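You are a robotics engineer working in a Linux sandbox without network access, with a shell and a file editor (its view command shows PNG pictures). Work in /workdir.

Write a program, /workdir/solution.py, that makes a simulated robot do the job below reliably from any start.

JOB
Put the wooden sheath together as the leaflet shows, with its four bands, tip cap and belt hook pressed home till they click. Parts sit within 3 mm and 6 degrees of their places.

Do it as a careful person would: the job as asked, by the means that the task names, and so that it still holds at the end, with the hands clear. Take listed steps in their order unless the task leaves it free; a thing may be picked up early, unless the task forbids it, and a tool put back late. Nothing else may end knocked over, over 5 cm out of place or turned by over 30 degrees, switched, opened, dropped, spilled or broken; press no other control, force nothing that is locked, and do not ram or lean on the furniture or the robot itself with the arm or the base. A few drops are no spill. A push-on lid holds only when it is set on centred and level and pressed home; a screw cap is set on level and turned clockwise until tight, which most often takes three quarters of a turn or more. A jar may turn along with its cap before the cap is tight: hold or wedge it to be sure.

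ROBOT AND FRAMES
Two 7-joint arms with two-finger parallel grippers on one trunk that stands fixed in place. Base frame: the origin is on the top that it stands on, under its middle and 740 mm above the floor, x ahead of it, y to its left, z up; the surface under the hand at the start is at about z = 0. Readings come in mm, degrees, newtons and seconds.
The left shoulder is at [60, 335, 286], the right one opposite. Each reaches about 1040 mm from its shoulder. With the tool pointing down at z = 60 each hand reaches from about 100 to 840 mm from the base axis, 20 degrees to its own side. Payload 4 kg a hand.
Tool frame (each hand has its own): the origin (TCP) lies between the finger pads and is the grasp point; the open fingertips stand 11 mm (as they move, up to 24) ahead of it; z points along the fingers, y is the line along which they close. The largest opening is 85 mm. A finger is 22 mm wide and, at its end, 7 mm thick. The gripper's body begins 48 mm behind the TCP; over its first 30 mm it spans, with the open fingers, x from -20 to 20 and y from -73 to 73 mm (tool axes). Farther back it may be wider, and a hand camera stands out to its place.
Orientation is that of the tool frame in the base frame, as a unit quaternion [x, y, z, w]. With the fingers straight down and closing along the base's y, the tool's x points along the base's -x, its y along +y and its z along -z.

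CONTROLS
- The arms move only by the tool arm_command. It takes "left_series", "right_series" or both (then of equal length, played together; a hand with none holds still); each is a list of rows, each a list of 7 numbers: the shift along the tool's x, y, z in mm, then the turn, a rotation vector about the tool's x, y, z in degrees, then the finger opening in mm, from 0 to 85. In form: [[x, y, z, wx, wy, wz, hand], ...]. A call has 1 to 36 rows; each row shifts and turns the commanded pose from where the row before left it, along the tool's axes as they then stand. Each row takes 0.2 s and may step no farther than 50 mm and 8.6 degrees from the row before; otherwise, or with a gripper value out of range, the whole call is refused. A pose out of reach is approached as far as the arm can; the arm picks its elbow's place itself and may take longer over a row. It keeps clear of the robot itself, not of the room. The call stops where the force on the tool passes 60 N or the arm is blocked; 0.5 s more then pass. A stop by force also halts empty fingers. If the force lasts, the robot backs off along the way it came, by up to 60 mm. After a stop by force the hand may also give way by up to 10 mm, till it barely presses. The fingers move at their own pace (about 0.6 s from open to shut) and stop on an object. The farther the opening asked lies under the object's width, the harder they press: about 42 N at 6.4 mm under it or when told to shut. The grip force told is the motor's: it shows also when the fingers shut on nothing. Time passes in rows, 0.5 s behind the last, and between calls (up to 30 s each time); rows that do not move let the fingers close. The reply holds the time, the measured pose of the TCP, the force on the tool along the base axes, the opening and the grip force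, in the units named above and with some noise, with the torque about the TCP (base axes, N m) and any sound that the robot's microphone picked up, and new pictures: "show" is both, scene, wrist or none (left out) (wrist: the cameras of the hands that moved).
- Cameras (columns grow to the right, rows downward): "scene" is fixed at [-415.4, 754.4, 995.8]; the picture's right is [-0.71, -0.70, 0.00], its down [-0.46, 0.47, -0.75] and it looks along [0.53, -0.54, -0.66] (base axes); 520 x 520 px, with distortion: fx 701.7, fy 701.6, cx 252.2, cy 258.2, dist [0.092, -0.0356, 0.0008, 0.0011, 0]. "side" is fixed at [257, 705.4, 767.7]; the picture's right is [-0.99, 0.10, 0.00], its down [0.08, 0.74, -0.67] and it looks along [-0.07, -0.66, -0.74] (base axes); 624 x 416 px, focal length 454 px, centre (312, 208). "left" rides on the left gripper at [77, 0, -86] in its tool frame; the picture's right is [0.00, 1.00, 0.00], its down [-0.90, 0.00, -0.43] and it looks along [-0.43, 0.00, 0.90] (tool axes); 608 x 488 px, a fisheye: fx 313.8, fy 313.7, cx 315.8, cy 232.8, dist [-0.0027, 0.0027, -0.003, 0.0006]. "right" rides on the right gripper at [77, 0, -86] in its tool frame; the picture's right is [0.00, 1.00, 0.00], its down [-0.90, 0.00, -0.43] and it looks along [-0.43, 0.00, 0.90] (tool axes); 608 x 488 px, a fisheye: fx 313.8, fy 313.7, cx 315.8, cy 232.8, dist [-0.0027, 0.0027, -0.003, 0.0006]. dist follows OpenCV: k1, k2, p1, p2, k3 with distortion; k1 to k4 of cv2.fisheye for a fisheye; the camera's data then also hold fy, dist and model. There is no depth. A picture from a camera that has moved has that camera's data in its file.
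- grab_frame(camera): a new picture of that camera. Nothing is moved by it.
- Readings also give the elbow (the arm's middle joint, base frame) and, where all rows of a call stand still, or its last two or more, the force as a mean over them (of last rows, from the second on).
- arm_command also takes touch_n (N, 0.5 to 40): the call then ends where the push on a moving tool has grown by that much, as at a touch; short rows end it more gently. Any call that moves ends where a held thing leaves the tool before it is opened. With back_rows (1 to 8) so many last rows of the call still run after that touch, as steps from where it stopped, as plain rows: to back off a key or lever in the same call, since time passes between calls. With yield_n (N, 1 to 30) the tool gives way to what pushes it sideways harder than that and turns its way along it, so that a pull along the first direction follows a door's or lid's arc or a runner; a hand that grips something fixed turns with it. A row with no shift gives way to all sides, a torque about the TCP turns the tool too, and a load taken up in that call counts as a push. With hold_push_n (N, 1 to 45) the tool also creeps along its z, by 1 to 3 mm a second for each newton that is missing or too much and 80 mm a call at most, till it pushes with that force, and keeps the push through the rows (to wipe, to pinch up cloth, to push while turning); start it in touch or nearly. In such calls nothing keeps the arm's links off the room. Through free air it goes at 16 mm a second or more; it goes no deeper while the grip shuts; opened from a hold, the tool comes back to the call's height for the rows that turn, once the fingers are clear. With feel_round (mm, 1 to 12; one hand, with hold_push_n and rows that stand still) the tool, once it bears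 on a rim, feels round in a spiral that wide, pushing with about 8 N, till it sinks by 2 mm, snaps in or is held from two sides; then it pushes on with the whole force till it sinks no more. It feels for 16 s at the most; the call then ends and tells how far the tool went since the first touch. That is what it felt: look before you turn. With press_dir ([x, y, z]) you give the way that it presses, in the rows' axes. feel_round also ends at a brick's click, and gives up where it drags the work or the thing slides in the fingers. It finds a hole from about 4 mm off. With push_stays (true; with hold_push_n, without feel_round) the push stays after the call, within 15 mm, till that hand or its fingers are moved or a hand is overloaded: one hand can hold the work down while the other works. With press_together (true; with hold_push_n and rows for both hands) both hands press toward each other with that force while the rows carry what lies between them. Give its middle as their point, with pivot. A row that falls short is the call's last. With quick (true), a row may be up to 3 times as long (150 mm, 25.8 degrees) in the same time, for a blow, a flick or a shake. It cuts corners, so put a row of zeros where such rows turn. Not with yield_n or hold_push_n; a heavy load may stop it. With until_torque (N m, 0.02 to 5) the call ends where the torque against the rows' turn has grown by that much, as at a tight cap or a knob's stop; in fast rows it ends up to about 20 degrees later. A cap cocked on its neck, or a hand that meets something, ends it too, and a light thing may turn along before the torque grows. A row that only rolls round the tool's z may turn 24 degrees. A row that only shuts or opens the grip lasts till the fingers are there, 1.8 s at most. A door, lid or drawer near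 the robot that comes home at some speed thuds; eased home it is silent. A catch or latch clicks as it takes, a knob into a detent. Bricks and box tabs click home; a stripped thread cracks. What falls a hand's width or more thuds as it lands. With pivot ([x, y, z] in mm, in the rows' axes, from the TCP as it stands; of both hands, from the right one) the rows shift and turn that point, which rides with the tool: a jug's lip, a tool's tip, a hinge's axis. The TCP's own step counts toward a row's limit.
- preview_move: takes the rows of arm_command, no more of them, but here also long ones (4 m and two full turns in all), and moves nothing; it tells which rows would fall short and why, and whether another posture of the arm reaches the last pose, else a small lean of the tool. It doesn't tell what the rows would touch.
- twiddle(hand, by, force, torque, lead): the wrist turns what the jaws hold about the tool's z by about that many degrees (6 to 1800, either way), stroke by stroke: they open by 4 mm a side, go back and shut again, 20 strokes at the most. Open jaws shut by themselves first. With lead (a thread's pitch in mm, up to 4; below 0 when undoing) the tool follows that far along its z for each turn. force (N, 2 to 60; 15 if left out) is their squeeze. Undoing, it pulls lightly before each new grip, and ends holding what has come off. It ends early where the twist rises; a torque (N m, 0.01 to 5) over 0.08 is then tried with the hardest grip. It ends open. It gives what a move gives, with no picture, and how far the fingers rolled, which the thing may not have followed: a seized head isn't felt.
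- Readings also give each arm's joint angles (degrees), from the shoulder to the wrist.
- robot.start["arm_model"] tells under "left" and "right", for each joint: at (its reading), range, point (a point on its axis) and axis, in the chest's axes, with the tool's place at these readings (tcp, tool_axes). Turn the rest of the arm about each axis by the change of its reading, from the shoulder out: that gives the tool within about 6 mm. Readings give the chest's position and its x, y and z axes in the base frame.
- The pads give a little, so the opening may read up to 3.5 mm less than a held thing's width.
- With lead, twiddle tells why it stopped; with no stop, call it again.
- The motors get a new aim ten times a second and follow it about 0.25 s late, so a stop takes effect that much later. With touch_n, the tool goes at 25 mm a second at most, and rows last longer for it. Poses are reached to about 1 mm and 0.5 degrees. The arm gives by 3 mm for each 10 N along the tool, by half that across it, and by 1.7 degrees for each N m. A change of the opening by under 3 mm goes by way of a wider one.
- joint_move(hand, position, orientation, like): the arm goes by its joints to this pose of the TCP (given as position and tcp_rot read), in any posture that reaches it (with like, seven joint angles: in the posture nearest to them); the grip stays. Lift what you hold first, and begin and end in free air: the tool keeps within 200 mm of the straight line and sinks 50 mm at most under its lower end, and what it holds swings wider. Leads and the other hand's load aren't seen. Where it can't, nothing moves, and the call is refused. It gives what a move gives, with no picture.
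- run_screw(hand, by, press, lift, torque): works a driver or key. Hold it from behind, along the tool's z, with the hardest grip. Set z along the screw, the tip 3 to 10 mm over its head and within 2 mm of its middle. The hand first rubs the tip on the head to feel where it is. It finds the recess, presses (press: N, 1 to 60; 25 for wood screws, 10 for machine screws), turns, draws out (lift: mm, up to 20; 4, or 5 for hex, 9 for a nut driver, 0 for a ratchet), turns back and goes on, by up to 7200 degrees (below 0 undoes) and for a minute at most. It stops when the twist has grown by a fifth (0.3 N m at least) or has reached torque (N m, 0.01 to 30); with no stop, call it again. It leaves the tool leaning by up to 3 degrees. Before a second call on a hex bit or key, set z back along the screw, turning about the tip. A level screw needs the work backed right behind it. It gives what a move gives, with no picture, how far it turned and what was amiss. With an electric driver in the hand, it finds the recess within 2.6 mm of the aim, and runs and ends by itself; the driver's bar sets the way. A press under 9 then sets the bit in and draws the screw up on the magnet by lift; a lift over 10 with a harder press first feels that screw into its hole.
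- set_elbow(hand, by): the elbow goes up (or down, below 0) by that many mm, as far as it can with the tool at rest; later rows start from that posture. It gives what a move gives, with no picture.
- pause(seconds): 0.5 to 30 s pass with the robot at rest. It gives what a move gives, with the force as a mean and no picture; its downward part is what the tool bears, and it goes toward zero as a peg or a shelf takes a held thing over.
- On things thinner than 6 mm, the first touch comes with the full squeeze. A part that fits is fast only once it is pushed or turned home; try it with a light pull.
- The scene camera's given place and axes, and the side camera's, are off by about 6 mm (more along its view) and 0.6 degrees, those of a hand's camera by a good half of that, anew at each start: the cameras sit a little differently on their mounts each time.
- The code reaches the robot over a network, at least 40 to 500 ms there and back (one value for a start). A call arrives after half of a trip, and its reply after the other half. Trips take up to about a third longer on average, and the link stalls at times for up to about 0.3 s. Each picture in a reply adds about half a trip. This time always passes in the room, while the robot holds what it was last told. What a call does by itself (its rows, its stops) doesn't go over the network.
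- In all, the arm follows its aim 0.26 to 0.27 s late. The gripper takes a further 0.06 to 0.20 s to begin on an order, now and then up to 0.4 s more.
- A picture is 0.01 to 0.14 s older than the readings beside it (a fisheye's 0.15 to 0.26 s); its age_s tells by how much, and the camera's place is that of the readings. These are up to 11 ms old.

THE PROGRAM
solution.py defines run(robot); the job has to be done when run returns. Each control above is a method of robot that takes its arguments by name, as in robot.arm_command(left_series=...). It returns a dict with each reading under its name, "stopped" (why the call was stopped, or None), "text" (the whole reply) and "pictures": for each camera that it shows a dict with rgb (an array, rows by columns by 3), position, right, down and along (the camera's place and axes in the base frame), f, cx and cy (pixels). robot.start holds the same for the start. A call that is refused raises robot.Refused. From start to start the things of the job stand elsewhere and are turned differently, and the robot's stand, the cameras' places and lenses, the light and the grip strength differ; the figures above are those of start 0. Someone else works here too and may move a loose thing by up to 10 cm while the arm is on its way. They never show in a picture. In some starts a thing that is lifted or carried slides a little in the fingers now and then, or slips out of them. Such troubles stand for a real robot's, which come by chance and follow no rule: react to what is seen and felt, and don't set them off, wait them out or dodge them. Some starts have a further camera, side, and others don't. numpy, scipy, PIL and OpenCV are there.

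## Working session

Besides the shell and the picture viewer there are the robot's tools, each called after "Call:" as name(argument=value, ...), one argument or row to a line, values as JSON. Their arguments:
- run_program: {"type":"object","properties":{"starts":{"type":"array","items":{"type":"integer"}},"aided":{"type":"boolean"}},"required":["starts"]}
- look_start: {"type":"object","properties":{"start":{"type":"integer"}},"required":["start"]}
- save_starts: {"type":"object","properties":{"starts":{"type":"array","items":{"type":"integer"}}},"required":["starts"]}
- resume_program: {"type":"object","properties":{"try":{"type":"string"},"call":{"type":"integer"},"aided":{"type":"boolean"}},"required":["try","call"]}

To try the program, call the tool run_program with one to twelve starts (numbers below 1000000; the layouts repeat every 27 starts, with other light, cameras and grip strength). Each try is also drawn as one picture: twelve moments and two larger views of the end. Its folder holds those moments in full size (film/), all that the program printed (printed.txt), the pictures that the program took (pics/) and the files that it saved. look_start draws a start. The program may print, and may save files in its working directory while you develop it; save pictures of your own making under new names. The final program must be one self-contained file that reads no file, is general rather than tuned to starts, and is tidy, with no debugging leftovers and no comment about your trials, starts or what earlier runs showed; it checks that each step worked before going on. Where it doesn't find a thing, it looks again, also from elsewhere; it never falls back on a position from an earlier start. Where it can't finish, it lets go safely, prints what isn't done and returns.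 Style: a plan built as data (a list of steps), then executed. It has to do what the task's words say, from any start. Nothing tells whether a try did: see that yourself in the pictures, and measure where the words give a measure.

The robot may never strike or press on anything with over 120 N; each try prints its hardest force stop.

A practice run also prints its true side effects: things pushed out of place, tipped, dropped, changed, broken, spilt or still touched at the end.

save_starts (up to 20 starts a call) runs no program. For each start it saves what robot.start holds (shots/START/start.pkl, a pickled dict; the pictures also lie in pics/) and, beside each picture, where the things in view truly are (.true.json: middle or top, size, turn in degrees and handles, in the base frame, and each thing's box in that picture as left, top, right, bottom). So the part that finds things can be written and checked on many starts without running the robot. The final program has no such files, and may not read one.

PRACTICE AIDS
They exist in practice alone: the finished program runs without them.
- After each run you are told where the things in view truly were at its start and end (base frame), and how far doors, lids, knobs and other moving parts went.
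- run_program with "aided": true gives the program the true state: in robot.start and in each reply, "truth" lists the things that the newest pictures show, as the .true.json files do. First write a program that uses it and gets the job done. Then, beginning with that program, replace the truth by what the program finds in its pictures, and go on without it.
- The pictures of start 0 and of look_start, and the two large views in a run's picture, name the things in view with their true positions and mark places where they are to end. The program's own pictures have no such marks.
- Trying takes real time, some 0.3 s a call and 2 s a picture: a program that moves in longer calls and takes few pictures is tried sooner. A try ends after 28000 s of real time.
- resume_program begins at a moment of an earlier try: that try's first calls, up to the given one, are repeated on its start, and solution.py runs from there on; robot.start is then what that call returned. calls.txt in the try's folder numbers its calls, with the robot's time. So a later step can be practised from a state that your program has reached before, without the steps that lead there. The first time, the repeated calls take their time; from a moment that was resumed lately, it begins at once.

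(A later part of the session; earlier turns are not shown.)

```bash
cd /workdir; cat src/50_arms.py src/55_holds.py src/60_bench.py
```

```text
# ---------------------------------------------------------------- the arms and the room they have

UPPER_ARM, FOREARM, LINK_RADIUS = 421.0, 314.0, 55.0
SPAN = 256.0, 726.0         # how near to the shoulder and how far from it the wrist can be
TWIST_LIMIT = 152.0         # of the two rolling wrist joints together
USUAL_ANGLES = [0, 25, 0, 90, 0, 60, 0]
WIDE_OPEN = 85.0


def tips_ahead(opening):
    """How far the fingertips stand ahead of the TCP."""
    return np.sqrt(3600 - (opening / 2 - 5) ** 2) - 35.9


def grip_pose(point, yaw, lean, width, across=0.0):
    """The tool pose that brings the fingertips' edge, at across mm along the tool's x, to a point."""
    return shift(*point) @ pointing(yaw, lean) @ shift(-across, 0, -tips_ahead(width))


def finger_boxes(opening):
    tip, half = tips_ahead(opening), opening / 2
    one = [((-11, half, tip - 38), (11, half + 7, tip)),
           ((-11, half, tip - 44), (11, half + 13, tip - 6)),
           ((-15, half - 2, tip - 55), (15, half + 31, tip - 40))]
    return one + [((a[0], -b[1], a[2]), (b[0], -a[1], b[2])) for a, b in one]


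def body_boxes(opening):
    half = 62 + 11 * opening / WIDE_OPEN
    return [((-20, -half, -95), (20, half, -48)), ((-56, -20, -122), (-30, 20, -84)),
            ((37, -14, -130), (98, 14, -84)), ((30, -47, -170), (81, 47, -142)),
            ((-37, -37, -240), (37, 37, -100)), ((-48, -48, -355), (48, 48, -240))]


@functools.lru_cache(None)
def hand_skin(opening, closing_to):
    """Points on the fingers, all the way as they close, and points on the rest of the hand."""
    sweep = np.linspace(opening, closing_to, int(np.ceil(abs(opening - closing_to) / 24)) + 1)
    fingers = np.vstack([box_skin(*box, 7.5) for width in sweep for box in finger_boxes(width)])
    fingers = fingers[np.argsort(-fingers[:, 2])]
    fingers = fingers[np.unique((fingers / 3).round(), axis=0, return_index=True)[1]]
    body = np.vstack([box_skin(*box, 20 if box[0][2] > -150 else 40) for box in body_boxes(opening)])
    return fingers, body


def shoulder_of(side):
    return np.array([60.0, 335.0 * side, 286.0])


def elbow_of(side, tools, swivel):
    """Where the elbow is when it is swung outward by swivel degrees from its highest place."""
    line = wrist_of(tools) - shoulder_of(side)
    span, way = norm(line)[..., None], unit(line)
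    level = unit(np.cross(UP, way))
    out = np.cross(way, level) * np.cos(np.radians(swivel)) + side * level * np.sin(np.radians(swivel))
    along = (UPPER_ARM ** 2 - FOREARM ** 2 + span ** 2) / (2 * span)
    return shoulder_of(side) + way * along + out * np.sqrt(np.maximum(UPPER_ARM ** 2 - along ** 2, 0))


def posture(side, tools):
    """The wrist's distance from the shoulder, its bend and its twist."""
    wrist, ahead = wrist_of(tools), tools[..., :3, 2]
    forearm = unit(wrist - elbow_of(side, tools, 0))
    level = unit(np.cross(UP, wrist - shoulder_of(side)))
    carried = level - (dot(level, ahead) / (1 + dot(forearm, ahead)))[..., None] * (forearm + ahead)
    twist = np.arctan2(dot(carried, tools[..., :3, 0]), -dot(carried, tools[..., :3, 1]))
    bend = np.arccos(np.clip(dot(forearm, ahead), -1, 1))
    return norm(wrist - shoulder_of(side)), np.degrees(bend), np.degrees(twist)


def upper_arm_rise(side, tools):
    """The upper arm's angle above the level; near 90 the shoulder's joints line up and the elbow swings about."""
    line, upper = wrist_of(tools) - shoulder_of(side), elbow_of(side, tools, 0) - shoulder_of(side)
    return np.degrees(np.arctan2(upper[..., 2], dot(upper[..., :2], unit(line[..., :2]))))


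def strain(side, tools):
    """Near 0 where the arm is at ease, growing toward its limits."""
    span, bend, twist = posture(side, tools)
    return (np.maximum(0, SPAN[0] + 40 - span) / 40 + np.maximum(0, span - SPAN[1] + 40) / 40
            + np.maximum(0, 20 - bend) / 20 + (twist / TWIST_LIMIT) ** 4)


def own_stand():
    """The post in the robot's middle and the two arms' columns."""
    post = [prism(circle(50), 0, 50), corners((-110, -30, 0), (70, 30, 110)), prism(circle(22) - (3, 0), 0, 220), prism(circle(30) - (45, 0), 0, 900)]
    return post + [prism(circle(52) + (60, 335 * side), 0, 360) for side in (1, -1)]


class Room:
    """The heights of all that stands on the table, and the wall behind it."""

    CORNER, SIZE, MARGINS = np.array([-250.0, -750.0]), 1500, (1.5, 8.0)

    def __init__(self, solids, wall):
        self.wall_normal, self.wall_distance = wall
        self.heights = np.zeros((2, self.SIZE, self.SIZE), np.float32)
        for solid in sorted(solids + own_stand(), key=lambda s: s[:, 2].max()):
            for heights, margin in zip(self.heights, self.MARGINS):
                grown = (solid[:, None, :2] + circle(margin, 8)).reshape(-1, 2) - self.CORNER
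                outline = cv2.convexHull((grown[:, ::-1] * 8).round().astype(np.int32))
                cv2.fillConvexPoly(heights, outline, float(solid[:, 2].max()), shift=3)

    def gap(self, points, wide=True):
        """How far each set of points stays above everything."""
        cells = np.clip(points[..., :2] - self.CORNER + 0.5, 0, self.SIZE - 1).astype(np.int32)
        return (points[..., 2] - self.heights[int(wide)][cells[..., 0], cells[..., 1]]).min(-1)

    def wall_gap(self, points):
        return self.wall_distance - points @ self.wall_normal

    def in_reach(self, side, tools):
        span, bend, twist = posture(side, tools)
        behind_post = (wrist_of(tools)[..., 0] < 45) & (side * wrist_of(tools)[..., 1] < 0)
        return ((span > SPAN[0]) & (span < SPAN[1]) & (bend < 108) & (np.abs(twist) < TWIST_LIMIT) & ~behind_post
                & (upper_arm_rise(side, tools) < 78) & (self.wall_gap(elbow_of(side, tools, 22)) > LINK_RADIUS))

    def hand_gaps(self, tools, opening, closing_to):
        """The fingers' height above things with the narrow and the wide margin, and the body's."""
        fingers, body = (placed(tools, skin) for skin in hand_skin(round(opening), round(closing_to)))
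        free = np.minimum(self.wall_gap(body).min(-1), self.wall_gap(fingers).min(-1)) > 15
        return self.gap(fingers, wide=False), self.gap(fingers), np.where(free, self.gap(body), -1.0)


def link_line(a, b, count=8):
    return a[..., None, :] + (b - a)[..., None, :] * np.linspace(0, 1, count)[:, None]


class Arm:
    """Another arm as an obstacle."""

    def __init__(self, side, tool, opening, elbow=None):
        elbow = elbow_of(side, tool, 15) if elbow is None else elbow
        self.hand = cKDTree(placed(tool, np.vstack(hand_skin(round(opening), round(opening)))))
        self.links = cKDTree(np.vstack([link_line(shoulder_of(side), elbow, 16), link_line(elbow, wrist_of(tool), 12)]))

    def gap(self, side, tools, opening):
        """How near an arm with these tool poses comes to this one."""
        def nearest(tree, points):
            return np.minimum(tree.query(points, distance_upper_bound=200)[0].min(-1), 200)

        fingers, body = hand_skin(round(opening), round(opening))
        skin = placed(tools, np.vstack([fingers[::6], body[::2]]))
        elbows = elbow_of(side, tools, 15)
        links = np.concatenate([link_line(shoulder_of(side), elbows), link_line(elbows, wrist_of(tools))], -2)
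        return np.min([nearest(self.hand, skin), nearest(self.links, skin) - LINK_RADIUS,
                       nearest(self.hand, links) - LINK_RADIUS, nearest(self.links, links) - 2 * LINK_RADIUS], 0)


def sketch_ways(side, start, goal):
    """Ways from one tool pose to another, as stances: up, across and down. The lowest and straightest come first."""
    first, last = to_stance(start), to_stance(goal)
    short = wrap(last[3] - first[3])
    chance = np.random.default_rng(0)
    detours = [None, (400, 60 * side, 0.5), (420, 260 * side, 0.5), (540, 0, 0.5), (330, -100 * side, 0.5), (290, 570 * side, 0.3)]
    detours += [(chance.uniform(200, 600), side * chance.uniform(-200, 450), chance.uniform()) for _ in range(25)]
    for detour in detours:
        for level, swing in itertools.product((0, 75, 110, 160, 230, 310, 380), (short, short - 360 * np.sign(short))):
            end = np.r_[last[:3], first[3] + swing, last[4:]]
            across = [np.r_[s[:2], max(s[2], level), s[3:]] for s in (first, end)]
            if detour:
                part_way = across[0] + (across[1] - across[0]) * detour[2]
                across.insert(1, np.r_[detour[:2], part_way[2:4], 0, 0])
            if level == 0 or level > min(first[2], last[2]):
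                yield [first, *across, end]


def free_ways(room, other, side, start, goal, opening, load=None, headroom=18.0):
    """Those of the ways on which the arm stays in its range and clear of everything."""
    at_start, at_goal = other.gap(side, np.array([start, goal]), opening)
    arm_gap = min(at_start - 4, max(at_goal - 4, 4), 25)
    for way in sketch_ways(side, start, goal):
        whole = np.vstack([[start], blend(way, 25, 8)])
        span, bend, twist = posture(side, whole)
        elbow_gap, rise = room.wall_gap(elbow_of(side, whole, 22)), upper_arm_rise(side, whole)
        limits = [(np.abs(twist), TWIST_LIMIT + 8), (-span, 4 - SPAN[0]), (span, SPAN[1] + 4), (bend, 112),
                  (-elbow_gap, -LINK_RADIUS), (rise, 83)]
        if np.abs(np.diff(twist)).max() > 90 or any(value.max() > max(limit, value[0] + 3) for value, limit in limits):
            continue
        high = blend([way[1], *way[1:-1]], 14, 5)
        _, fingers, body = room.hand_gaps(high, opening, opening)
        if fingers.min() < headroom or body.min() < headroom / 2:
            continue
        if load is not None and room.gap(placed(high, load)).min() < headroom / 2:
            continue
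        if other.gap(side, whole, opening).min() > arm_gap:
            yield way


# ---------------------------------------------------------------- driving the robot

class Hand:
    """One hand: its readings, its moves and its pictures."""

    def __init__(self, rig, name, side):
        self.rig, self.name, self.side = rig, name, side
        self.opening = WIDE_OPEN
        self.mount = inverse(self.tool) @ View(rig.reply["pictures"][name]).pose      # the camera in the tool's frame
        self.load = None                        # the thing in the fingers
        self.grasp, self.gripped = None, 0.0    # how they took it, and how wide it was then

    def reading(self, what):
        return np.array(self.rig.reply[f"{self.name}_{what}"], float)

    @property
    def tool(self):
        pose = shift(*self.reading("position"))
        pose[:3, :3] = Rotation.from_quat(self.reading("tcp_rot")).as_matrix()
        return pose

    pose = tool

    @property
    def width(self):
        return float(self.reading("gripper_width"))

    @property
    def other(self):
        return next(hand for hand in self.rig.hands if hand is not self)

    def has_load(self):
        return self.load is not None and self.width > self.gripped - 2.5

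    def as_obstacle(self):
        return Arm(self.side, self.tool, self.width, self.reading("elbow"))

    def rows(self, tools):
        steps = inverse(np.vstack([[self.tool], tools[:-1]])) @ tools
        return [[*map(float, to_six(step)), float(self.opening)] for step in steps]

    def line_to(self, goal, step=25.0):
        first, last = to_stance(self.tool), to_stance(goal)
        last[3] = first[3] + wrap(last[3] - first[3])
        return blend([first, last], step, 6)

    def move(self, goal, step=25.0, **how):
        """Go straight to a tool pose; tells whether the move was stopped."""
        return self.rig.play({self: self.line_to(goal, step)}, **how)

    def rise(self, by, step=25.0, **how):
        return self.move(shift(z=by) @ self.tool, step, **how)

    def settle(self, goal, within=0.4, step=25.0):
        """Go to a tool pose and take out what is left of the error; the arm's joints stick a little, so it may take some goes."""
        aim = goal
        for attempt in range(8):
            if self.move(aim, step, still=1):
                raise Trouble(f"the {self.name} hand was stopped")
            error = to_six(inverse(self.tool) @ goal)
            if norm(error[:3] * (1, 1, 0.6)) < within + 0.07 * attempt and norm(error[3:]) < 0.6:
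                return
            aim = self.tool @ from_six(0.7 * error)
        if norm(error[:3]) > 2.5:
            raise Trouble(f"the {self.name} hand fell short of its aim")

    def ease(self):
        """Give way to what pushes on the hand, till hardly any force is left."""
        self.move(self.tool, still=2)
        for _ in range(4):
            force = self.reading("mean force")
            if norm(force) < 1.6:
                return
            self.move(shift(*0.6 * force) @ self.tool, 1.0, still=3)

    def grip(self, *openings):
        """Bring the fingers to some openings, one after the other."""
        self.opening = openings[-1]
        self.rig.send({self: [[0.0] * 6 + [float(opening)] for opening in np.repeat([*openings, self.opening], 2)]})

    def is_wound(self):
        """Whether the shoulder or the wrist has flipped over, which leaves the arm little room to move."""
        angles = self.reading("joint angles")
        return angles[1] < -5 or np.abs(angles[[0, 2, 4]]).max() > 125

    def swing_to(self, tool):
        """Go to a tool pose by the joints, into the arm's usual posture."""
        self.rig.take(self.rig.robot.joint_move(hand=self.name, position=tool[:3, 3].tolist(), like=USUAL_ANGLES,
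                                                orientation=Rotation.from_matrix(tool[:3, :3]).as_quat().tolist()))

    def can_follow(self, way):
        tools = blend(way, 60, 20)
        tools = tools[np.unique(np.linspace(0, len(tools) - 1, 36).round().astype(int))]
        return "fall short" not in self.rig.robot.preview_move(**{f"{self.name}_series": self.rows(tools)})["text"]

    def follow(self, way, room):
        """Drive along a way, in legs between which the elbow is kept up and off the wall; tells if it arrived."""
        tools = blend(way, 28 if self.load else 45, 8)
        leg = 6 if room.wall_gap(shoulder_of(self.side)) < 250 else 14
        for i in range(0, len(tools), leg):
            if self.rig.play({self: tools[i:i + leg]}, still=int(i + leg >= len(tools))):
                raise Trouble(f"the {self.name} arm was stopped on its way")
            self.tuck_elbow(room)
            if norm(self.tool[:3, 3] - tools[i:i + leg][-1, :3, 3]) > 8:
                return False
        return True

    def tuck_elbow(self, room):
        elbow = self.reading("elbow")
        below = elbow_of(self.side, self.tool, 0)[2] - elbow[2]
        if below > (10 if room.wall_gap(elbow) < LINK_RADIUS + 70 else 40):
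            self.rig.take(self.rig.robot.set_elbow(hand=self.name, by=float(below)))

    def picture(self):
        return View(self.rig.robot.grab_frame(camera=self.name)["pictures"][self.name], self)


class Rig:
    """The robot: both hands, its newest readings and what it has heard."""

    def __init__(self, robot):
        self.robot, self.reply = robot, robot.start
        self.clicks = self.pops = 0         # how often a part was heard to snap home, and to come loose
        self.hands = Hand(self, "left", 1), Hand(self, "right", -1)

    def take(self, reply):
        self.reply = reply
        heard = " ".join(re.findall(r"heard:(.*)", reply["text"]))
        self.clicks, self.pops = self.clicks + heard.count("snap"), self.pops + heard.count("pop")
        return reply["stopped"]

    def send(self, rows, **how):
        """Run some hands' rows, together; tells why they were stopped, if they were."""
        for i in range(0, max(map(len, rows.values())), 36):
            stopped = self.take(self.robot.arm_command(**{f"{hand.name}_series": rows[hand][i:i + 36] for hand in rows}, **how))
            if stopped:
                return stopped
        return None

    def play(self, ways, still=0, **how):
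        """Move hands through tool poses, and then hold them still for some rows."""
        return self.send({hand: hand.rows(tools) + [[0.0] * 6 + [float(hand.opening)]] * still for hand, tools in ways.items()}, **how)
# ---------------------------------------------------------------- ways to hold each part

@dataclass(eq=False)
class Hold:
    """Where the tool is in a part's frame, how wide the part is there, and how much less good this is than the best."""
    pose: np.ndarray
    width: float
    cost: float = 0.0
    rough: bool = False         # good for moving the part, but not for fitting it


def low_corner(x, z, yaw, lean, width):
    """The tool pose whose fingertips have their lower corner at this x and z."""
    return grip_pose((x, 0, z), yaw, lean, width, 11 * np.sign(lean))


def centred(x, z, yaw, lean, width):
    """The tool pose whose fingertips have their middle at this x, and their lower corner at this z."""
    return grip_pose((x, 0, z + 11 * abs(np.sin(np.radians(lean)))), yaw, lean, width)


def upright_holds(places, bottom, width, leans=(0, -15, 15, -30, 30)):
    """Holds across y from above, for some places along x; width tells how wide the part is at each."""
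    return [Hold(centred(x + np.cos(np.radians(yaw)) * lean / 10, bottom, yaw, lean, width(x)), width(x), abs(lean) / 30 + abs(x - places[0]) / 60)
            for x in places for yaw in (0, 180) for lean in leans]


def tumbling_holds(frame, half_x, half_z, width):
    """Holds across a box's y, slanted so that it can be taken lying on one side and put down on the next."""
    holds = []
    for quarter, yaw in itertools.product(range(4), (0, 180)):
        long, high = (half_z, half_x) if quarter % 2 else (half_x, half_z)
        inward = (long - 1.5 - 22 * np.cos(np.radians(32))) * np.cos(np.radians(yaw))
        holds.append(Hold(frame @ turn(y=90 * quarter) @ low_corner(inward, 1.5 - high, yaw, 32, width), width, 1.5))
    return holds


def endwise_holds(frame, length, x, z):
    """Holds by a part's two ends, for where there is no room beside it."""
    return [Hold(frame @ turn(z=quarter) @ centred(x, z, yaw, lean, length), length, 3.0, True)
            for quarter in (90, -90) for yaw, lean in ((180, 30), (180, 45), (0, -30), (0, -45))]


def brass_holds(shape, length, width, height):
    """The first hold is the one for threading: the hand leans toward the sheath's tip, with its camera underneath."""
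    middle = shape.middle[0]
    frame = shift(middle)
    holds = ([Hold(frame @ centred(min(5, 15 - middle), 2.2 - height / 2, 180, WORK_LEAN, width), width)]
             + upright_holds([middle, 6][:1 + (shape is CAP)], 3 - height / 2, lambda x: width, ALL_LEANS)
             + tumbling_holds(frame, length / 2, height / 2, width)[:4]
             + tumbling_holds(frame @ turn(x=90), length / 2, width / 2, height)[:4]
             + endwise_holds(frame, length, *((-2, 1.8 - height / 2) if shape is CAP else (width / 2 - 8, height / 2 - 16))))
    every_way = [replace(hold, pose=look @ hold.pose) for look in shape.looks for hold in holds]
    return [every_way[i] for i in sorted(np.unique([hold.pose.round(2) + 0.0 for hold in every_way], axis=0, return_index=True)[1])]


def peg_holds():
    """For a standing peg, also hard by a wall; for one that lies and is to be stood up; and for one that lies and is only to be moved."""
    lying = turn(y=-90)
    by_the_edge = [grip_pose((0, 0, 1.5), 0, 0, 6, across) for across in (8.5, -8.5)]
    return ([Hold(grip_pose((0, 0, 1.5), 0, 0, 6, 6.5), 6)]
            + [Hold(low_corner(-np.sign(lean) * inward, z, 0, lean, 6), 6, abs(lean) / 25 + 0.5 * (lean < 0) + (size > 30) + z - 0.6)
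               for size, inward, z in ((15, 4.0, 0.6), (30, 2.5, 0.6), (45, 0.0, 0.6), (45, 0.0, 3.0)) for lean in (size, -size)]
            + [Hold(pose, 6, 1.0) for pose in by_the_edge]
            + [Hold(shift(z=0.6) @ turn(x=roll) @ shift(z=-1.5) @ pose, 6.5, 6.0, True) for pose in by_the_edge for roll in (30, -30)]
            + [Hold(lying @ low_corner(4.6, -2.4, 0, -60, 6), 6, 1.0), Hold(lying @ centred(5, -2.3, 0, 0, 6), 6, 0.5)]
            + [Hold(lying @ low_corner(-lean / 20, -2.4, 0, lean, 6), 6, 2.0) for lean in (-30, 30)])


def wood_width(x):
    return 2 * half_width(x)


WORK_LEAN = 25.0
ALL_LEANS = 0, -15, 15, -30, 30, -45, 45, -60
HOLDS = {
    PEG: peg_holds(),
    BACK: upright_holds([150, 118], 1.5, wood_width),
    FRONT: (upright_holds([150, 118, 180], 3.0, wood_width)
            + [replace(hold, cost=hold.cost + 3, rough=True) for hold in upright_holds([150, 118], 6.5, wood_width, (0, -20, 20))]),
    SHEATH: upright_holds([115, 166], 1.5, wood_width),
    CAP: brass_holds(CAP, 35, 36, 25),
    HOOK: (upright_holds([0], 2.0, lambda x: 18, ALL_LEANS) + tumbling_holds(shift(*HOOK.middle) @ turn(z=90), 8.8, 13, 49.6)
           + endwise_holds(shift(*HOOK.middle), 49.6, -2, -10)
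           + [Hold(centred(x, 6.0, yaw, -60, 18), 18, 4.0, True) for x, yaw in ((13, 0), (-8, 180))]),
    **{band: brass_holds(band, 15, *size) for band, size in zip(BANDS, [(58, 32), (53, 30), (48, 28), (43, 26.5)])},
}
# ---------------------------------------------------------------- the bench: what is where, and getting there

CAMERA_AT = np.array([77.0, 0.0, -86.0])                # in the tool's frame
GAZE = np.array([-np.sin(0.27), 0.0, np.cos(0.27)])     # the middle of what the fingers leave free
YAWS = np.arange(-180, 180, 15.0)
HOVER = 45.0                                            # how far over a grasp the hand waits and looks


class Bench:
    """The robot at its table, and what it knows of the things there."""

    def __init__(self, robot):
        self.rig = Rig(robot)
        self.hands = self.rig.hands
        self.active = self.hands[0]
        self.body, self.front, self.hook = Thing(BACK), Thing(FRONT), Thing(HOOK)
        self.pegs = [Thing(PEG) for _ in HOLES]
        self.brass = [Thing(shape) for shape in (*BANDS, CAP)]
        self.leaflet, self.plate = Thing(LEAFLET), Thing(PLATE)
        self.things = [self.body, self.front, self.hook, *self.pegs, *self.brass, self.plate]
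        self.wall, self.parks, self.parked_arms = None, {}, {}
        self.setbacks = []          # hands and tool poses that led to trouble, each with what it costs to try again
        self.cornered = set()       # hands that found no way out of where they are
        self.blocked = None         # a thing that the fingers could not get at
        self.doubted = []           # things that are looked for anew, though they are likely to be where they were
        self.surveyed = self.stand_chosen = self.squared = self.inspected = False

    def known(self, without=None):
        """The things whose place is known, less one thing or hand and all that moves with it."""
        gone = [without or self] + [thing for thing in self.things if thing.lost]
        return [thing for thing in self.things if not any(map(thing.moves_with, gone))]

    def loose(self):
        return [thing for thing in self.known() if not thing.carrier and thing is not self.plate]

    def room(self, without=None, graze=0.0, bare=False):
        """What the hands have to keep clear of, if bare only what stays; the plate is fixed, so they may be let graze it by some mm."""
        things = [thing for thing in self.known(without) if thing is self.plate or not bare]
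        solids = [solid - graze * UP * (thing is self.plate) for thing in things for solid in thing.solids()]
        return Room(solids + [placed(self.leaflet.pose, solid) for solid in LEAFLET_SOLIDS], self.wall)

    def note_leaflet(self, pose):
        """The leaflet stands before the wall, which runs along the table; the hands wait clear of both."""
        self.leaflet.pose = pose
        normal = turn(z=90 * round(heading(pose) / 90))[:3, 1]
        self.wall = normal, max((placed(pose, LEAFLET_SOLIDS[0]) @ normal).max(), 410.0)
        room = self.room()
        for hand in self.hands:
            wrists = [(490, 420, 0), (450, 540, 0), (470, 150, -60), (460, 110, -60), (440, 60, -60)]
            tools = np.array([shift(x, y * hand.side, 655) @ pointing(180, lean) @ shift(z=WRIST_TO_TCP) for x, y, lean in wrists])
            free = room.in_reach(hand.side, tools) & (room.hand_gaps(tools, WIDE_OPEN, WIDE_OPEN)[2] > 0)
            self.parks[hand] = tools[free.argmax()]
            self.parked_arms[hand] = Arm(hand.side, self.parks[hand], WIDE_OPEN)

    def free_spot(self, hand):
        """A spot of the table that is in a hand's easy reach and far from the wall."""
        normal = self.wall[0]
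        return np.array([330.0, -30 * hand.side, 0]) if abs(normal[0]) > 0.5 else np.array([420.0, -100 * normal[1], 0])

    def travel(self, hand, goal):
        """Bring a hand to a tool pose through free air; tells whether there was a way."""
        room, opening = self.room(hand), hand.width if hand.load else max(hand.width, hand.opening)
        load = [placed(inverse(hand.tool) @ thing.pose, thing.shape.skin) for thing in self.known() if thing.moves_with(hand)]
        ways = free_ways(room, hand.other.as_obstacle(), hand.side, hand.tool, goal, opening, np.vstack(load) if load else None)
        for way in itertools.islice(ways, 0, 18, 3):
            if hand.can_follow(way):
                return hand.follow(way, room)
        return False

    def park(self, hand):
        if norm(hand.tool[:3, 3] - self.parks[hand][:3, 3]) < 20 or self.travel(hand, self.parks[hand]):
            return
        if not (self.travel(hand.other, self.parks[hand.other]) and self.travel(hand, self.parks[hand])):
            self.cornered.add(hand)
            raise Trouble(f"the {hand.name} hand found no way to its waiting place")

    def go(self, hand, goal):
        """Travel with the other hand out of the way, unless it is at work too."""
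        if not hand.other.load:
            self.park(hand.other)
        self.active = hand
        return self.travel(hand, goal)

    def hover(self, hand, tool):
        """Bring a hand over a tool pose; where there is no way, that pose is avoided from then on, and less so the load's grasp."""
        if not self.go(hand, shift(z=HOVER) @ tool):
            self.setbacks.append((hand, tool, 30))
            if hand.load:
                self.setbacks.append((hand, hand.grasp.tool, 2))
            raise NoWay(f"the {hand.name} hand found no free way")

    def unwind(self):
        """Bring an arm that is wound up or cornered back to its usual posture, high over a free spot."""
        for hand in [hand for hand in self.hands if self.wall and (hand.is_wound() or hand in self.cornered)]:
            tools = [shift(*self.free_spot(hand)[:2], 220) @ pointing(yaw, 0) for yaw in YAWS[::4]]
            tools.sort(key=lambda tool: abs(posture(hand.side, tool)[2]))
            self.cornered.discard(hand)
            if not any(self.go(hand, tool) for tool in tools[:5]):
                hand.rise(max(220 - hand.tool[2, 3], 0))
            hand.swing_to(tools[0])

    def other_arm(self, hand):
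        return hand.other.as_obstacle() if hand.other.load else self.parked_arms[hand.other]

    def look(self, target, distance, lean=-15.0, yaw=None, hands=None, headroom=40.0):
        """Take a picture of a point from about this distance, lean and yaw; None if no hand gets there."""
        room, options = self.room(), []
        stances = np.array(list(itertools.product(YAWS, (-45, -30, -15, 0, 15, 30))), float)
        tools = np.array([shift(*target) @ pointing(*stance) for stance in stances]) @ shift(*-(CAMERA_AT + distance * GAZE))
        sight = link_line(placed(tools, CAMERA_AT[None])[:, 0], target + (0, 0, 45), 20)
        for hand in hands or [hand for hand in self.hands if not hand.load]:
            cost = np.abs(stances[:, 1] - lean) / 15 + strain(hand.side, tools) + 1.2 * (hand is not self.active)
            if yaw is None:
                cost += np.abs(wrap(stances[:, 0] - to_stance(hand.tool)[3])) / 150
            else:
                cost += np.abs(wrap(2 * (stances[:, 0] - yaw[0])) / 2 if yaw[1] else wrap(stances[:, 0] - yaw[0])) / 20
            good = np.flatnonzero(room.in_reach(hand.side, tools) & (room.gap(sight) > 0))
            options += [(cost[i], hand.side, i) for i in good]
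        failures = 0
        for _, side, i in sorted(options):
            hand = self.hands[side < 0]
            _, fingers, body = room.hand_gaps(tools[i], WIDE_OPEN, WIDE_OPEN)
            if min(fingers, body) < 20 or tools[i, 2, 3] < headroom + 20 or self.other_arm(hand).gap(side, tools[i], WIDE_OPEN) < 35:
                continue
            hand.opening = WIDE_OPEN
            if self.go(hand, tools[i]):
                return hand.picture()
            failures += 1
            if failures > 4:
                break
        return None
```

```bash
cd /workdir; cat src/65_survey.py; cat dev/trace.py; cat dev/f.sh
```

```text
# ---------------------------------------------------------------- looking the table over

SURE = 0.53         # the least score at which a thing counts as recognised


def find_room(bench):
    """Find the leaflet, and with it the wall, before any wide move; if need be the hands rise and look round."""
    hands = {hand.name: hand for hand in bench.hands}
    views = [View(picture, hands.get(name)) for name, picture in bench.rig.robot.start["pictures"].items()]
    rolls = {hand: min(-50, 50, key=lambda roll: abs(posture(hand.side, hand.tool @ turn(z=roll))[2])) for hand in bench.hands}
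    for _ in range(5):
        pose = find_leaflet(views)
        if pose is not None:
            return bench.note_leaflet(pose)
        for hand in bench.hands:
            hand.rise(max(330 - hand.tool[2, 3], 0))
            hand.move(hand.tool @ turn(z=rolls[hand]), still=1)
            views.append(hand.picture())
    raise Trouble("the leaflet is not in sight")


def sweep(bench, spots, distance=380.0, lean=-15.0):
    views = [bench.look(np.array([x, y, 0.0]), distance, lean) for x, y in spots]
    return [view for view in views if view]


def table_spots(bench):
    """Points to look at so that the whole table is seen, in a zigzag along the wall."""
    normal = bench.wall[0]
    if abs(normal[0]) > 0.5:
        return np.array([(x, y) for k, y in enumerate((400, 130, -130, -400)) for x in (380, 130)[::(-1) ** k]])
    return np.array([(x, normal[1] * y) for k, x in enumerate((130, 380, 630, 880)) for y in (60, -190)[::(-1) ** k]])


def calibrate_camera(bench, hand):
    middle = bench.free_spot(hand)
    for spot in (middle, middle + (-70, 120 * hand.side, 0)):
        toward = np.degrees(np.arctan2(*(shoulder_of(hand.side) - spot)[1::-1]))
        stances = [(-110, -15, 230, (0, 70)), (-60, 15, 190, (-60, 0)), (0, -15, 190, (0, -90)),
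                   (0, -15, 190, (0, 90)), (60, 15, 230, (60, 0)), (110, -15, 190, (0, -70))]
        views = [bench.look(spot + placed(turn(z=toward), (*aside, 0)), distance, lean, (toward + yaw, False), [hand])
                 for yaw, lean, distance, aside in stances]
        if calibrate(hand, [view for view in views if view], spot) >= 35:
            return


def missing(things):
    return [thing for thing in things if thing.lost]


def lies_flat(half):
    return not half.lost and half.middle[2] < half.shape.middle[2] + 2.5


def find_perched(bench, guess, view):
    """The front's pose if it has fallen onto the back near a guess, to lie on it or lean against it; else None."""
    middle, yaw, rated = placed(guess, BACK.middle), heading(guess), []
    views = [view, *filter(None, (bench.look(middle, 240, 15, (yaw + side, False)) for side in (90, -90)))]
    for flip, aside, (z, roll) in itertools.product((0, 180), (0, -16, 16), ((11, 0), (20, 0), (10, 21), (10, -21), (5, 12), (5, -12))):
        frame = shift(*middle[:2], z) @ turn(z=yaw + flip)
        pose = frame @ shift(y=aside) @ turn(x=roll) @ shift(-FRONT.middle[0])
        pose, support = fit(FRONT, pose, views, (30, 30, 1, 1, 0.3, 15), (14, 10, 7, 5, 3, 2), axes=frame)
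        rated.append((support + 0.3 * np.mean([pits_seen(each, FRONT, pose) for each in views]), pose))
    score, pose = max(rated, key=lambda entry: entry[0])
    return pose if score > 0.55 and pits_seen(view, FRONT, pose) > 0.4 and not lies_flat(Thing(FRONT, pose)) else None


def find_halves(bench, views):
    halves, wrong = [thing for thing in (bench.body, bench.front) if thing in bench.things], []
    for _ in range(3):
        guess = find_half(views, [bench.leaflet, *bench.known(), *wrong], 13 if bench.body.shape is BACK else 22) if missing(halves) else None
        view = guess is not None and bench.look(placed(guess, BACK.middle), 240, yaw=(heading(guess) + 90, True))
        if not view:
            return
        rated = []
        for half in halves:
            riders = [Thing(thing.shape, guess @ thing.seat) for thing in bench.things if thing.carrier is half]
            pose, support = fit(half.shape, shift(z=rest_height(bench, half)) @ guess, [view], reaches=(12, 8, 5, 3, 2), others=riders)
            rated.append((support + 0.3 * pits_seen(view, half.shape, pose), support, half, pose))
        _, support, half, pose = max(rated, key=lambda entry: entry[0])
        may_have_fallen = bench.surveyed and support < 0.78 and bench.front in missing(halves)
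        if may_have_fallen and (perched := find_perched(bench, guess, view)) is not None:
            bench.front.pose = perched
        elif support > 0.6:
            half.pose = pose
        else:
            wrong.append(Thing(BACK, guess))


def rest_height(bench, thing):
    """How far the bands on a thing keep it off the table."""
    return 1.8 * any(band.carrier is thing for band in bench.brass)


def study(bench, views, spot, shapes, floor):
    """Each shape's score and pose from a close look at a spot, and from a slanting one where that leaves doubt."""
    view = bench.look(spot, 175) or bench.look(spot, 260)
    if not view:
        return None
    results = [recognise([view, *views], shape, spot, floor, bench.known()) for shape in shapes]
    (score, pose), shape = max(zip(results, shapes), key=lambda entry: entry[0][0])
    middle = placed(pose, shape.middle)
    if not has_footing(bench, middle[None], floor)[0]:
        return None
    plain = shape is PEG or (shape is not HOOK and score > SURE + 0.05 and abs(pose[2, 2]) > 0.95)
    if not plain and score > SURE - 0.2 and (side := bench.look(middle, 175, 30, (heading(pose) + 90, True))):
        results = [recognise([side, view], shape, middle, floor, bench.known()) for shape in shapes]
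    return results


def visit(bench, views, spots, shapes, floor, count):
    """Study spots till so many showed one of the shapes; for each of those, every shape's score and pose."""
    found, seen, spots = [], [], [spot for spot in spots if bench.wall[1] - spot @ bench.wall[0] > 20][:count + 6]
    while spots and len(found) < count:
        spot = spots.pop(np.argmin([norm(spot - bench.active.tool[:3, 3]) for spot in spots[:count - len(found)]]))
        if any(norm(placed(thing.pose, thing.shape.skin) - spot).min() < 12 - 7 * (thing.shape is PEG) for thing in seen):
            continue
        if results := study(bench, views, spot, shapes, floor):
            (score, pose), shape = max(zip(results, shapes), key=lambda entry: entry[0][0])
            thing = Thing(shape, pose)
            if score > SURE + 0.08 * bool(floor) and all(norm(thing.middle - other.middle) > 14 - 9 * (shape is PEG) for other in seen):
                found.append(results)
                seen.append(thing)
    return found


def has_footing(bench, points, floor):
    """Whether small things at these points would lie on something so high; on the back, clear of its holes."""
    if floor != BACK_HEIGHT:
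        feet = points[:, None] * (1, 1, 0) + np.c_[circle(1.5, 4), np.full(4, floor)]
        return np.abs(bench.room().gap(feet, wide=False)) < 5
    x, y, _ = placed(inverse(bench.body.pose), points).T
    on_back = (x > -10) & (x < 338) & (y > -half_width(x) - 3) & (y < np.maximum(half_width(x), 42 - 0.5 * x) + 3)
    return on_back & (norm(np.c_[x, y][:, None] - HOLES).min(1) > 4.5)


def way_round(bench, thing, pose):
    """Of the poses that look the same, the one most like the thing's last; at first, the parts point the way the halves do."""
    models = [thing] if thing.seat is not None else [other for other in (bench.leaflet, bench.body, bench.front) if not other.lost]
    return max((pose @ look for look in thing.shape.looks), key=lambda trial: sum((trial * model.pose)[:3, :3].sum() for model in models))


def find_kind(bench, views, things, z, radius, floor=0.0):
    """Find those of some like-coloured things that are missing."""
    things = missing(things)
    if not things:
        return
    shapes, colour = list(dict.fromkeys(thing.shape for thing in things)), things[0].shape.colour
    masks = [thing for thing in bench.known() if thing.shape.colour == colour or (shapes == [PEG] and not (floor and thing is bench.body))]
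    masks += [Thing(PEG, bench.body.pose @ shift(*hole, 4)) for hole in HOLES if floor == BACK_HEIGHT]
    spots = find_spots(views, colour, floor + z, radius, [bench.leaflet, *masks])
    if floor and spots:
        spots = list(np.array(spots)[has_footing(bench, np.array(spots), floor)])
    found = visit(bench, views, spots, shapes, floor, len(things))
    if not found:
        return
    results = [[result[shapes.index(thing.shape)] for result in found] for thing in things]
    scores = [[score + 0.3 * (thing.seat is not None and norm(thing.middle - placed(pose, thing.shape.middle)) < 5) for score, pose in row]
              for thing, row in zip(things, results)]
    for i, j in zip(*linear_sum_assignment(scores, maximize=True)):
        if results[i][j][0] > SURE - 0.08:
            things[i].pose = way_round(bench, things[i], results[i][j][1])


def take_stock(bench, views, floors=(0.0,)):
    """Find whichever of the missing things these views show; the brass parts and the hook may lie at any of some heights."""
    find_halves(bench, views)
    if bench.plate.lost and (pose := find_plate(views, [bench.leaflet, *bench.known()])) is not None:
        bench.plate.pose = pose
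    for floor in floors:
        find_kind(bench, views, bench.brass, 14, 15, floor)
        find_kind(bench, views, [bench.hook], 15, 10, floor)
    pegs = [peg for peg in bench.pegs if peg in bench.things]
    if bench.body.shape is BACK and not bench.body.lost:
        find_kind(bench, views, pegs, 8, 3.5, BACK_HEIGHT)
    find_kind(bench, views, pegs, 7, 3.5)


def survey(bench):
    """Look at everything; a thing that is not made out this time is taken to be where it was, if nothing else is there."""
    views = sweep(bench, table_spots(bench))
    for hand in sorted(bench.hands, key=lambda hand: hand is not bench.active):
        calibrate_camera(bench, hand)
    pose, support = fit(LEAFLET, bench.leaflet.pose, views, reaches=(8, 5, 3))
    if support > 0.3:
        bench.note_leaflet(pose)
    take_stock(bench, views)
    for thing in missing(bench.doubted):
        thing.lost = any(norm(other.middle - thing.middle) < 12 for other in bench.known())
    bench.surveyed = True


def locate(bench, *things):
    """Make sure of knowing where things are: look where a missing one last was, then all over, at last slantwise and on top of things."""
    for thing in things:
        if thing.lost and thing.seat is not None:
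            take_stock(bench, sweep(bench, thing.middle[:2] + [(45, 45), (-45, -45)], 330, 0))
        if thing.lost:
            take_stock(bench, sweep(bench, table_spots(bench)))
        if thing.lost:
            take_stock(bench, sweep(bench, table_spots(bench) + (70, -90), lean=15), (0.0, 16.0, 29.0))
        if thing.lost:
            raise Trouble(f"the {thing.shape.name} is nowhere to be seen")


def look_at_body(bench, lean=-15.0):
    """A picture of the whole back or sheath from its side."""
    body = bench.body
    locate(bench, body)
    view = bench.look(body.middle, 220, lean, (heading(body.pose) + 90, True))
    if not view:
        raise Trouble(f"no hand got a view of the {body.shape.name}")
    confirm(bench, body, view)
    return view


def confirm(bench, thing, view, lengthwise=True):
    """Refine where a thing lies from a close view, which has to be the clearer the more it differs; else the thing counts as lost."""
    others = [other for other in bench.known() if other is not thing]
    freedom = FLAT if lengthwise else (0.03, *FLAT[1:])
    pose, support = fit(thing.shape, thing.pose, [view], freedom, others=others, axes=turn(z=heading(thing.pose)))
    moved = norm(placed(pose, thing.shape.middle) - thing.middle)
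    if support < np.interp(moved, (2, 7), (0.25 if thing.shape is PEG else 0.35, 0.6)):
        thing.lose()
        raise Trouble(f"the {thing.shape.name} is not where it was")
    thing.pose = pose
import pickle as _pk, time as _tm, os as _os, sys as _sys
from PIL import Image as _Im
np.set_printoptions(suppress=True, linewidth=200, precision=1, floatmode='fixed')
_LOG = open('trace.txt', 'w'); _N = [0]; _V = [0]; _B = [None]; _FITS = []; _RESUME = None; _PICS = {}; _HEARD = []; _VIEWS = []
_T = [0]; _CAP = [12, 2800]
class _Stop(BaseException): pass
def _log(*a, **k): print(*a, file=_LOG, flush=True, **k)
class _Rec:
    def __init__(s, r): s.r = r; s.start = r.start; s.Refused = r.Refused; s.truth = None
    def __getattr__(s, n):
        f = getattr(s.r, n)
        def g(**kw):
            out = f(**kw); _N[0] += 1
            if n == 'arm_command':
                how = {k: v for k, v in kw.items() if 'series' not in k}
                extra = [l.replace('the force on the tool changed by as much as was asked', 'force').replace('stopped in ', '').split('; the commanded')[0][:200] for l in out['text'].split('\n') if not l.startswith(('left_', 'right_', 'chest', 'time', 'left joints', 'right joints')) and 'joints allow' not in l and 'head pan' not in l]
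                for h in ('left', 'right'):
                    if h + '_series' in kw and (how or extra or _V[0]):
                        _log('     ', _N[0], h[0], np.array(out[h + '_position']), 'F', np.array(out.get(h + '_mean force', out[h + '_force'])), 'T', (100 * np.array(out[h + '_ft_torque'])).round().astype(int), 'w', out[h + '_gripper_width'], 'touch' * ('touch_n' in how), extra or '')
            elif n == 'preview_move' and 'short' in out['text']: _log('      preview', re.sub(r'row \d+(, \d+)+|would fall short|\(1 is at the shoulder\)', '', out['text'])[:110].replace('\n', ' '), _B[0].hands[int('right_series' in kw)].reading('joint angles').round().astype(int))
            elif n == 'joint_move': _log('  JOINT MOVE', kw['hand'], _B[0].hands[int('right' == kw['hand'])].reading('joint angles'), '->', np.array(out[kw['hand'] + '_joint angles']), f'@{_N[0]}')
            if n == 'grab_frame': _PICS[id(out['pictures'][kw['camera']]['rgb'])] = _N[0]
            _HEARD.extend(f'{w.strip()}@{_N[0]}' for w in re.findall(r'heard:(.*)', out['text']))
            if out.get('truth'): s.truth = out['truth']
            return out
        return g
def _wrap(name, tell=lambda *a, **k: ''):
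    f = globals()[name]
    def g(*a, **k):
        _log(f'  {name} @{_N[0]}', tell(*a, **k)); return f(*a, **k)
    globals()[name] = g
def _g(g): return f'{g.hand.name} lean {np.degrees(np.arcsin(-g.tool[2, 0])):.0f} w{g.hold.width:.0f} open {g.opening:.0f} cost {g.cost:.1f} at {g.tool[:3, 3]} yaw {to_stance(g.tool)[3]:.0f}'
_wrap('take', lambda b, t, g: t.shape.name + ' ' + _g(g)); _wrap('put_down', lambda b, g: _g(g)); _wrap('sink'); _wrap('nudge', lambda b, t: t.shape.name); _wrap('make_room'); _wrap('snatch', lambda b, t: t.shape.name); _wrap('let_go', lambda h, *a: f'{h.name} F {h.reading("force")}'); _wrap('free_hands'); _wrap('start_afresh'); _wrap('press_down'); _wrap('lay_down'); _wrap('take_off'); _wrap('clear_stand'); _wrap('move_away', lambda b, t, *a: t.shape.name); _wrap('find_perched'); _wrap('stow'); _wrap('push_home'); _wrap('take_stock', lambda b, *a: [t.shape.name for t in missing(b.things)])
_wrap('shove', lambda b, w, f: f'{f} from {place_on_sheath(b, w.load)}'); _wrap('slide_along', lambda b, w, x, z: f'{place_on_sheath(b, w.load)} -> {x} {z}')
_settle = Hand.settle
def _s(h, goal, *a, **k):
    n = _N[0]; _settle(h, goal, *a, **k); _log(f'      settle x{_N[0] - n}', h.tool[:3, 3] - goal[:3, 3], to_six(h.tool @ inverse(goal))[3:])
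Hand.settle = _s
_push = push_home
def push_home(*a):
    _V[0] = 1
    try: return _push(*a)
    finally: _V[0] = 0
_fit = fit
def fit(shape, pose, views, *a, **k):
    out = _fit(shape, pose, views, *a, **k); who = _sys._getframe(1).f_code.co_name
    if who not in ('recognise', 'find_leaflet', '<listcomp>', 'find_perched'):
        ax = k.get('axes', pose); d = ax[:3, :3].T @ (placed(out[0], shape.middle) - placed(pose, shape.middle)); r = ax[:3, :3].T @ to_six(out[0] @ inverse(pose))[3:]
        _log(f'    fit#{len(_FITS)} {who} {shape.name} support {out[1]:.2f} d', d, r, 'at', placed(out[0], shape.middle), f'{heading(out[0]):.2f}', end=' ')
        T = getattr(_B[0].rig.robot, 'truth', None)
        if T:
            t = min(T, key=lambda t: norm(np.array(t['centre']) - placed(out[0], shape.middle))); _log('T', np.array(t['centre']).astype(int), int(t['yaw']), t['tilt'], end='')
        _log()
        _FITS.append(dict(who=who, shape=shape.name, before=pose, after=out[0], support=out[1], others=[(o.shape.name, o.pose) for o in k.get('others', ())], axes=ax,
                          views=[dict(id=id(v), rgb=v.rgb, focal=v.focal, centre=v.centre, fisheye=v.fisheye, bends=v.bends, pose=v.pose, tool=v.tool, opening=v.opening) for v in views[:2]]))
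    return out
_recognise = recognise
def recognise(views, shape, near, floor, others, *a):
    out = _recognise(views, shape, near, floor, others, *a)
    if shape in (PEG, HOOK): _log(f'    recognise {shape.name} @{_N[0]}', near, f'{out[0]:.2f}', placed(out[1], shape.middle), f'yaw {heading(out[1]):.0f} up {out[1][2, 2]:.0f}')
    return out
_visit = visit
def visit(bench, views, spots, shapes, floor, count):
    out = _visit(bench, views, spots, shapes, floor, count)
    if len(shapes) > 1:
        for r in out: _log('    found', np.array([100 * s for s, _ in r]).round().astype(int), placed(r[0][1], shapes[0].middle))
    return out
_picture = Hand.picture
def _p(h):
    v = _picture(h); _VIEWS.append((_N[0], h.name, v.tool, v.opening, h.mount)); return v
Hand.picture = _p
_calibrate = calibrate
def calibrate(h, *a):
    m = h.mount; g = _calibrate(h, *a); _log('    calibrate', h.name, len(a[0]), g, h.mount[:3, 3] - m[:3, 3], to_six(h.mount @ inverse(m))[3:] * 10); return g
_likeness = likeness
def likeness(view, shape, pose, *a):
    out = _likeness(view, shape, pose, *a); who = _sys._getframe(2).f_code.co_name
    if who == 'look_over' and shape is HOOK: _log(f'      likeness {shape.name} {out[0]:.2f}')
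    return out
_look_over = look_over
def look_over(b):
    _look_over(b); _log('    home', [int(p.home) for p in b.brass], end=''); _log('    seats', np.array([p.seat[0, 3] - BRASS_SEATS[p.shape][0] for p in b.brass if p.carrier is b.body]))
_count_pegs = count_pegs
def count_pegs(b):
    _count_pegs(b); _log('    pegs', [p.carrier is b.body for p in b.pegs])
_SH = {s.name: s for s in (BACK, FRONT, SHEATH, PEG, CAP, HOOK, PLATE, LEAFLET, *BANDS)}
def _all(b): return [b.body, b.front, b.hook, *b.pegs, *b.brass, b.plate, b.leaflet]
def _save(b):
    A = _all(b)
    _pk.dump(dict(things=[(t.shape.name, t.seat, t.lost, t.home, A.index(t.carrier) if t.carrier in A else None, t in b.things) for t in A], mounts=[h.mount for h in b.hands], openings=[h.opening for h in b.hands], active=b.hands.index(b.active)), open(f'state_{_N[0]}.pkl', 'wb'))
def _load(b, f):
    S = _pk.load(open(f, 'rb')); A = _all(b); _N[0] = int(f.split('_')[-1][:-4])
    for t, (n, seat, lost, home, c, _) in zip(A, S['things']): t.shape, t.seat, t.lost, t.home, t.clicked, t.carrier = _SH[n], seat, lost, home, home, None if c is None else A[c]
    b.things = [t for t, s in zip(A, S['things']) if s[-1]]; b.note_leaflet(b.leaflet.pose); b.rig.clicks = sum(t.home for t in A); b.stand_chosen = any(t.carrier is b.body for t in b.brass); b.surveyed = True; b.active = b.hands[S['active']]
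    for h, m, o in zip(b.hands, S['mounts'], S['openings']): h.mount, h.opening = m, o
_make_plan = make_plan
def make_plan(bench):
    _B[0] = bench
    if _RESUME: _load(bench, _RESUME)
    plan = _make_plan(bench)
    for step in plan:
        def act(b, step=step, f=step.action):
            _log(f'== {step.name} @{_N[0]} t={b.rig.reply["time"]:.0f} cpu={_tm.process_time():.0f}')
            if b.surveyed: _save(b)
            try: f(b)
            except Exception as e:
                _log('  TROUBLE', e, f'@{_N[0]}'); _T[0] += 1
                if not isinstance(e, Trouble): import traceback; _log(traceback.format_exc()); _T[0] += 4
                if _T[0] > _CAP[0]: print(step.name, e, 'ABORT'); raise _Stop
                raise
            if b.rig.reply["time"] > _CAP[1]: print(step.name, 'ABORT by time'); raise _Stop
        step.action = act
    return plan
_run = run
def run(robot):
    if _RESUME:
        robot.start.setdefault('pictures', {})
        if not all(h in robot.start['pictures'] for h in ('left', 'right')):
            for h in ('left', 'right'): robot.start['pictures'][h] = _pk.load(open('/workdir/shots/0/start.pkl', 'rb'))['pictures'][h]
    try: _run(_Rec(robot))
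    except _Stop: pass
    finally:
        import cv2 as _c
        seen = {}
        for F in _FITS:
            for v in F['views']: v['rgb'] = seen.setdefault(id(v['rgb']), _c.imencode('.png', v['rgb'])[1])
        _pk.dump(_FITS, open('fits.pkl', 'wb')); _pk.dump((_VIEWS, {h.name: h.mount for h in _B[0].hands}), open('views.pkl', 'wb')); print('cpu', round(_tm.process_time()), 'heard', ' '.join(_HEARD))
_find_perched = find_perched
def find_perched(*a):
    p = _find_perched(*a)
    if p is not None: _log('    perched', placed(p, FRONT.middle), Rotation.from_matrix(p[:3, :3]).as_euler('ZYX', degrees=True))
    return p
f () 
{ 
    sed "s/\['head pan[^]]*\]'\]//; s/, 'head pan[^]]*\]'//" runs/${R:-036}_start$1/trace.txt | awk -v a=$2 -v b=$3 '{ if (match($0,/@[0-9]+/)) n=substr($0,RSTART+1,RLENGTH-1)+0; else if ($1 ~ /^[0-9]+$/) n=$1+0 } n>=a && n<=b' | cut -c1-165
}
show () 
{ 
    grep -B$3 -A$4 -m$5 "$2" runs/${R:-036}_start$1/trace.txt | sed "s/'head pan[^]]*\]'//" | grep -v "settle\|recognise" | cut -c1-160
}
```

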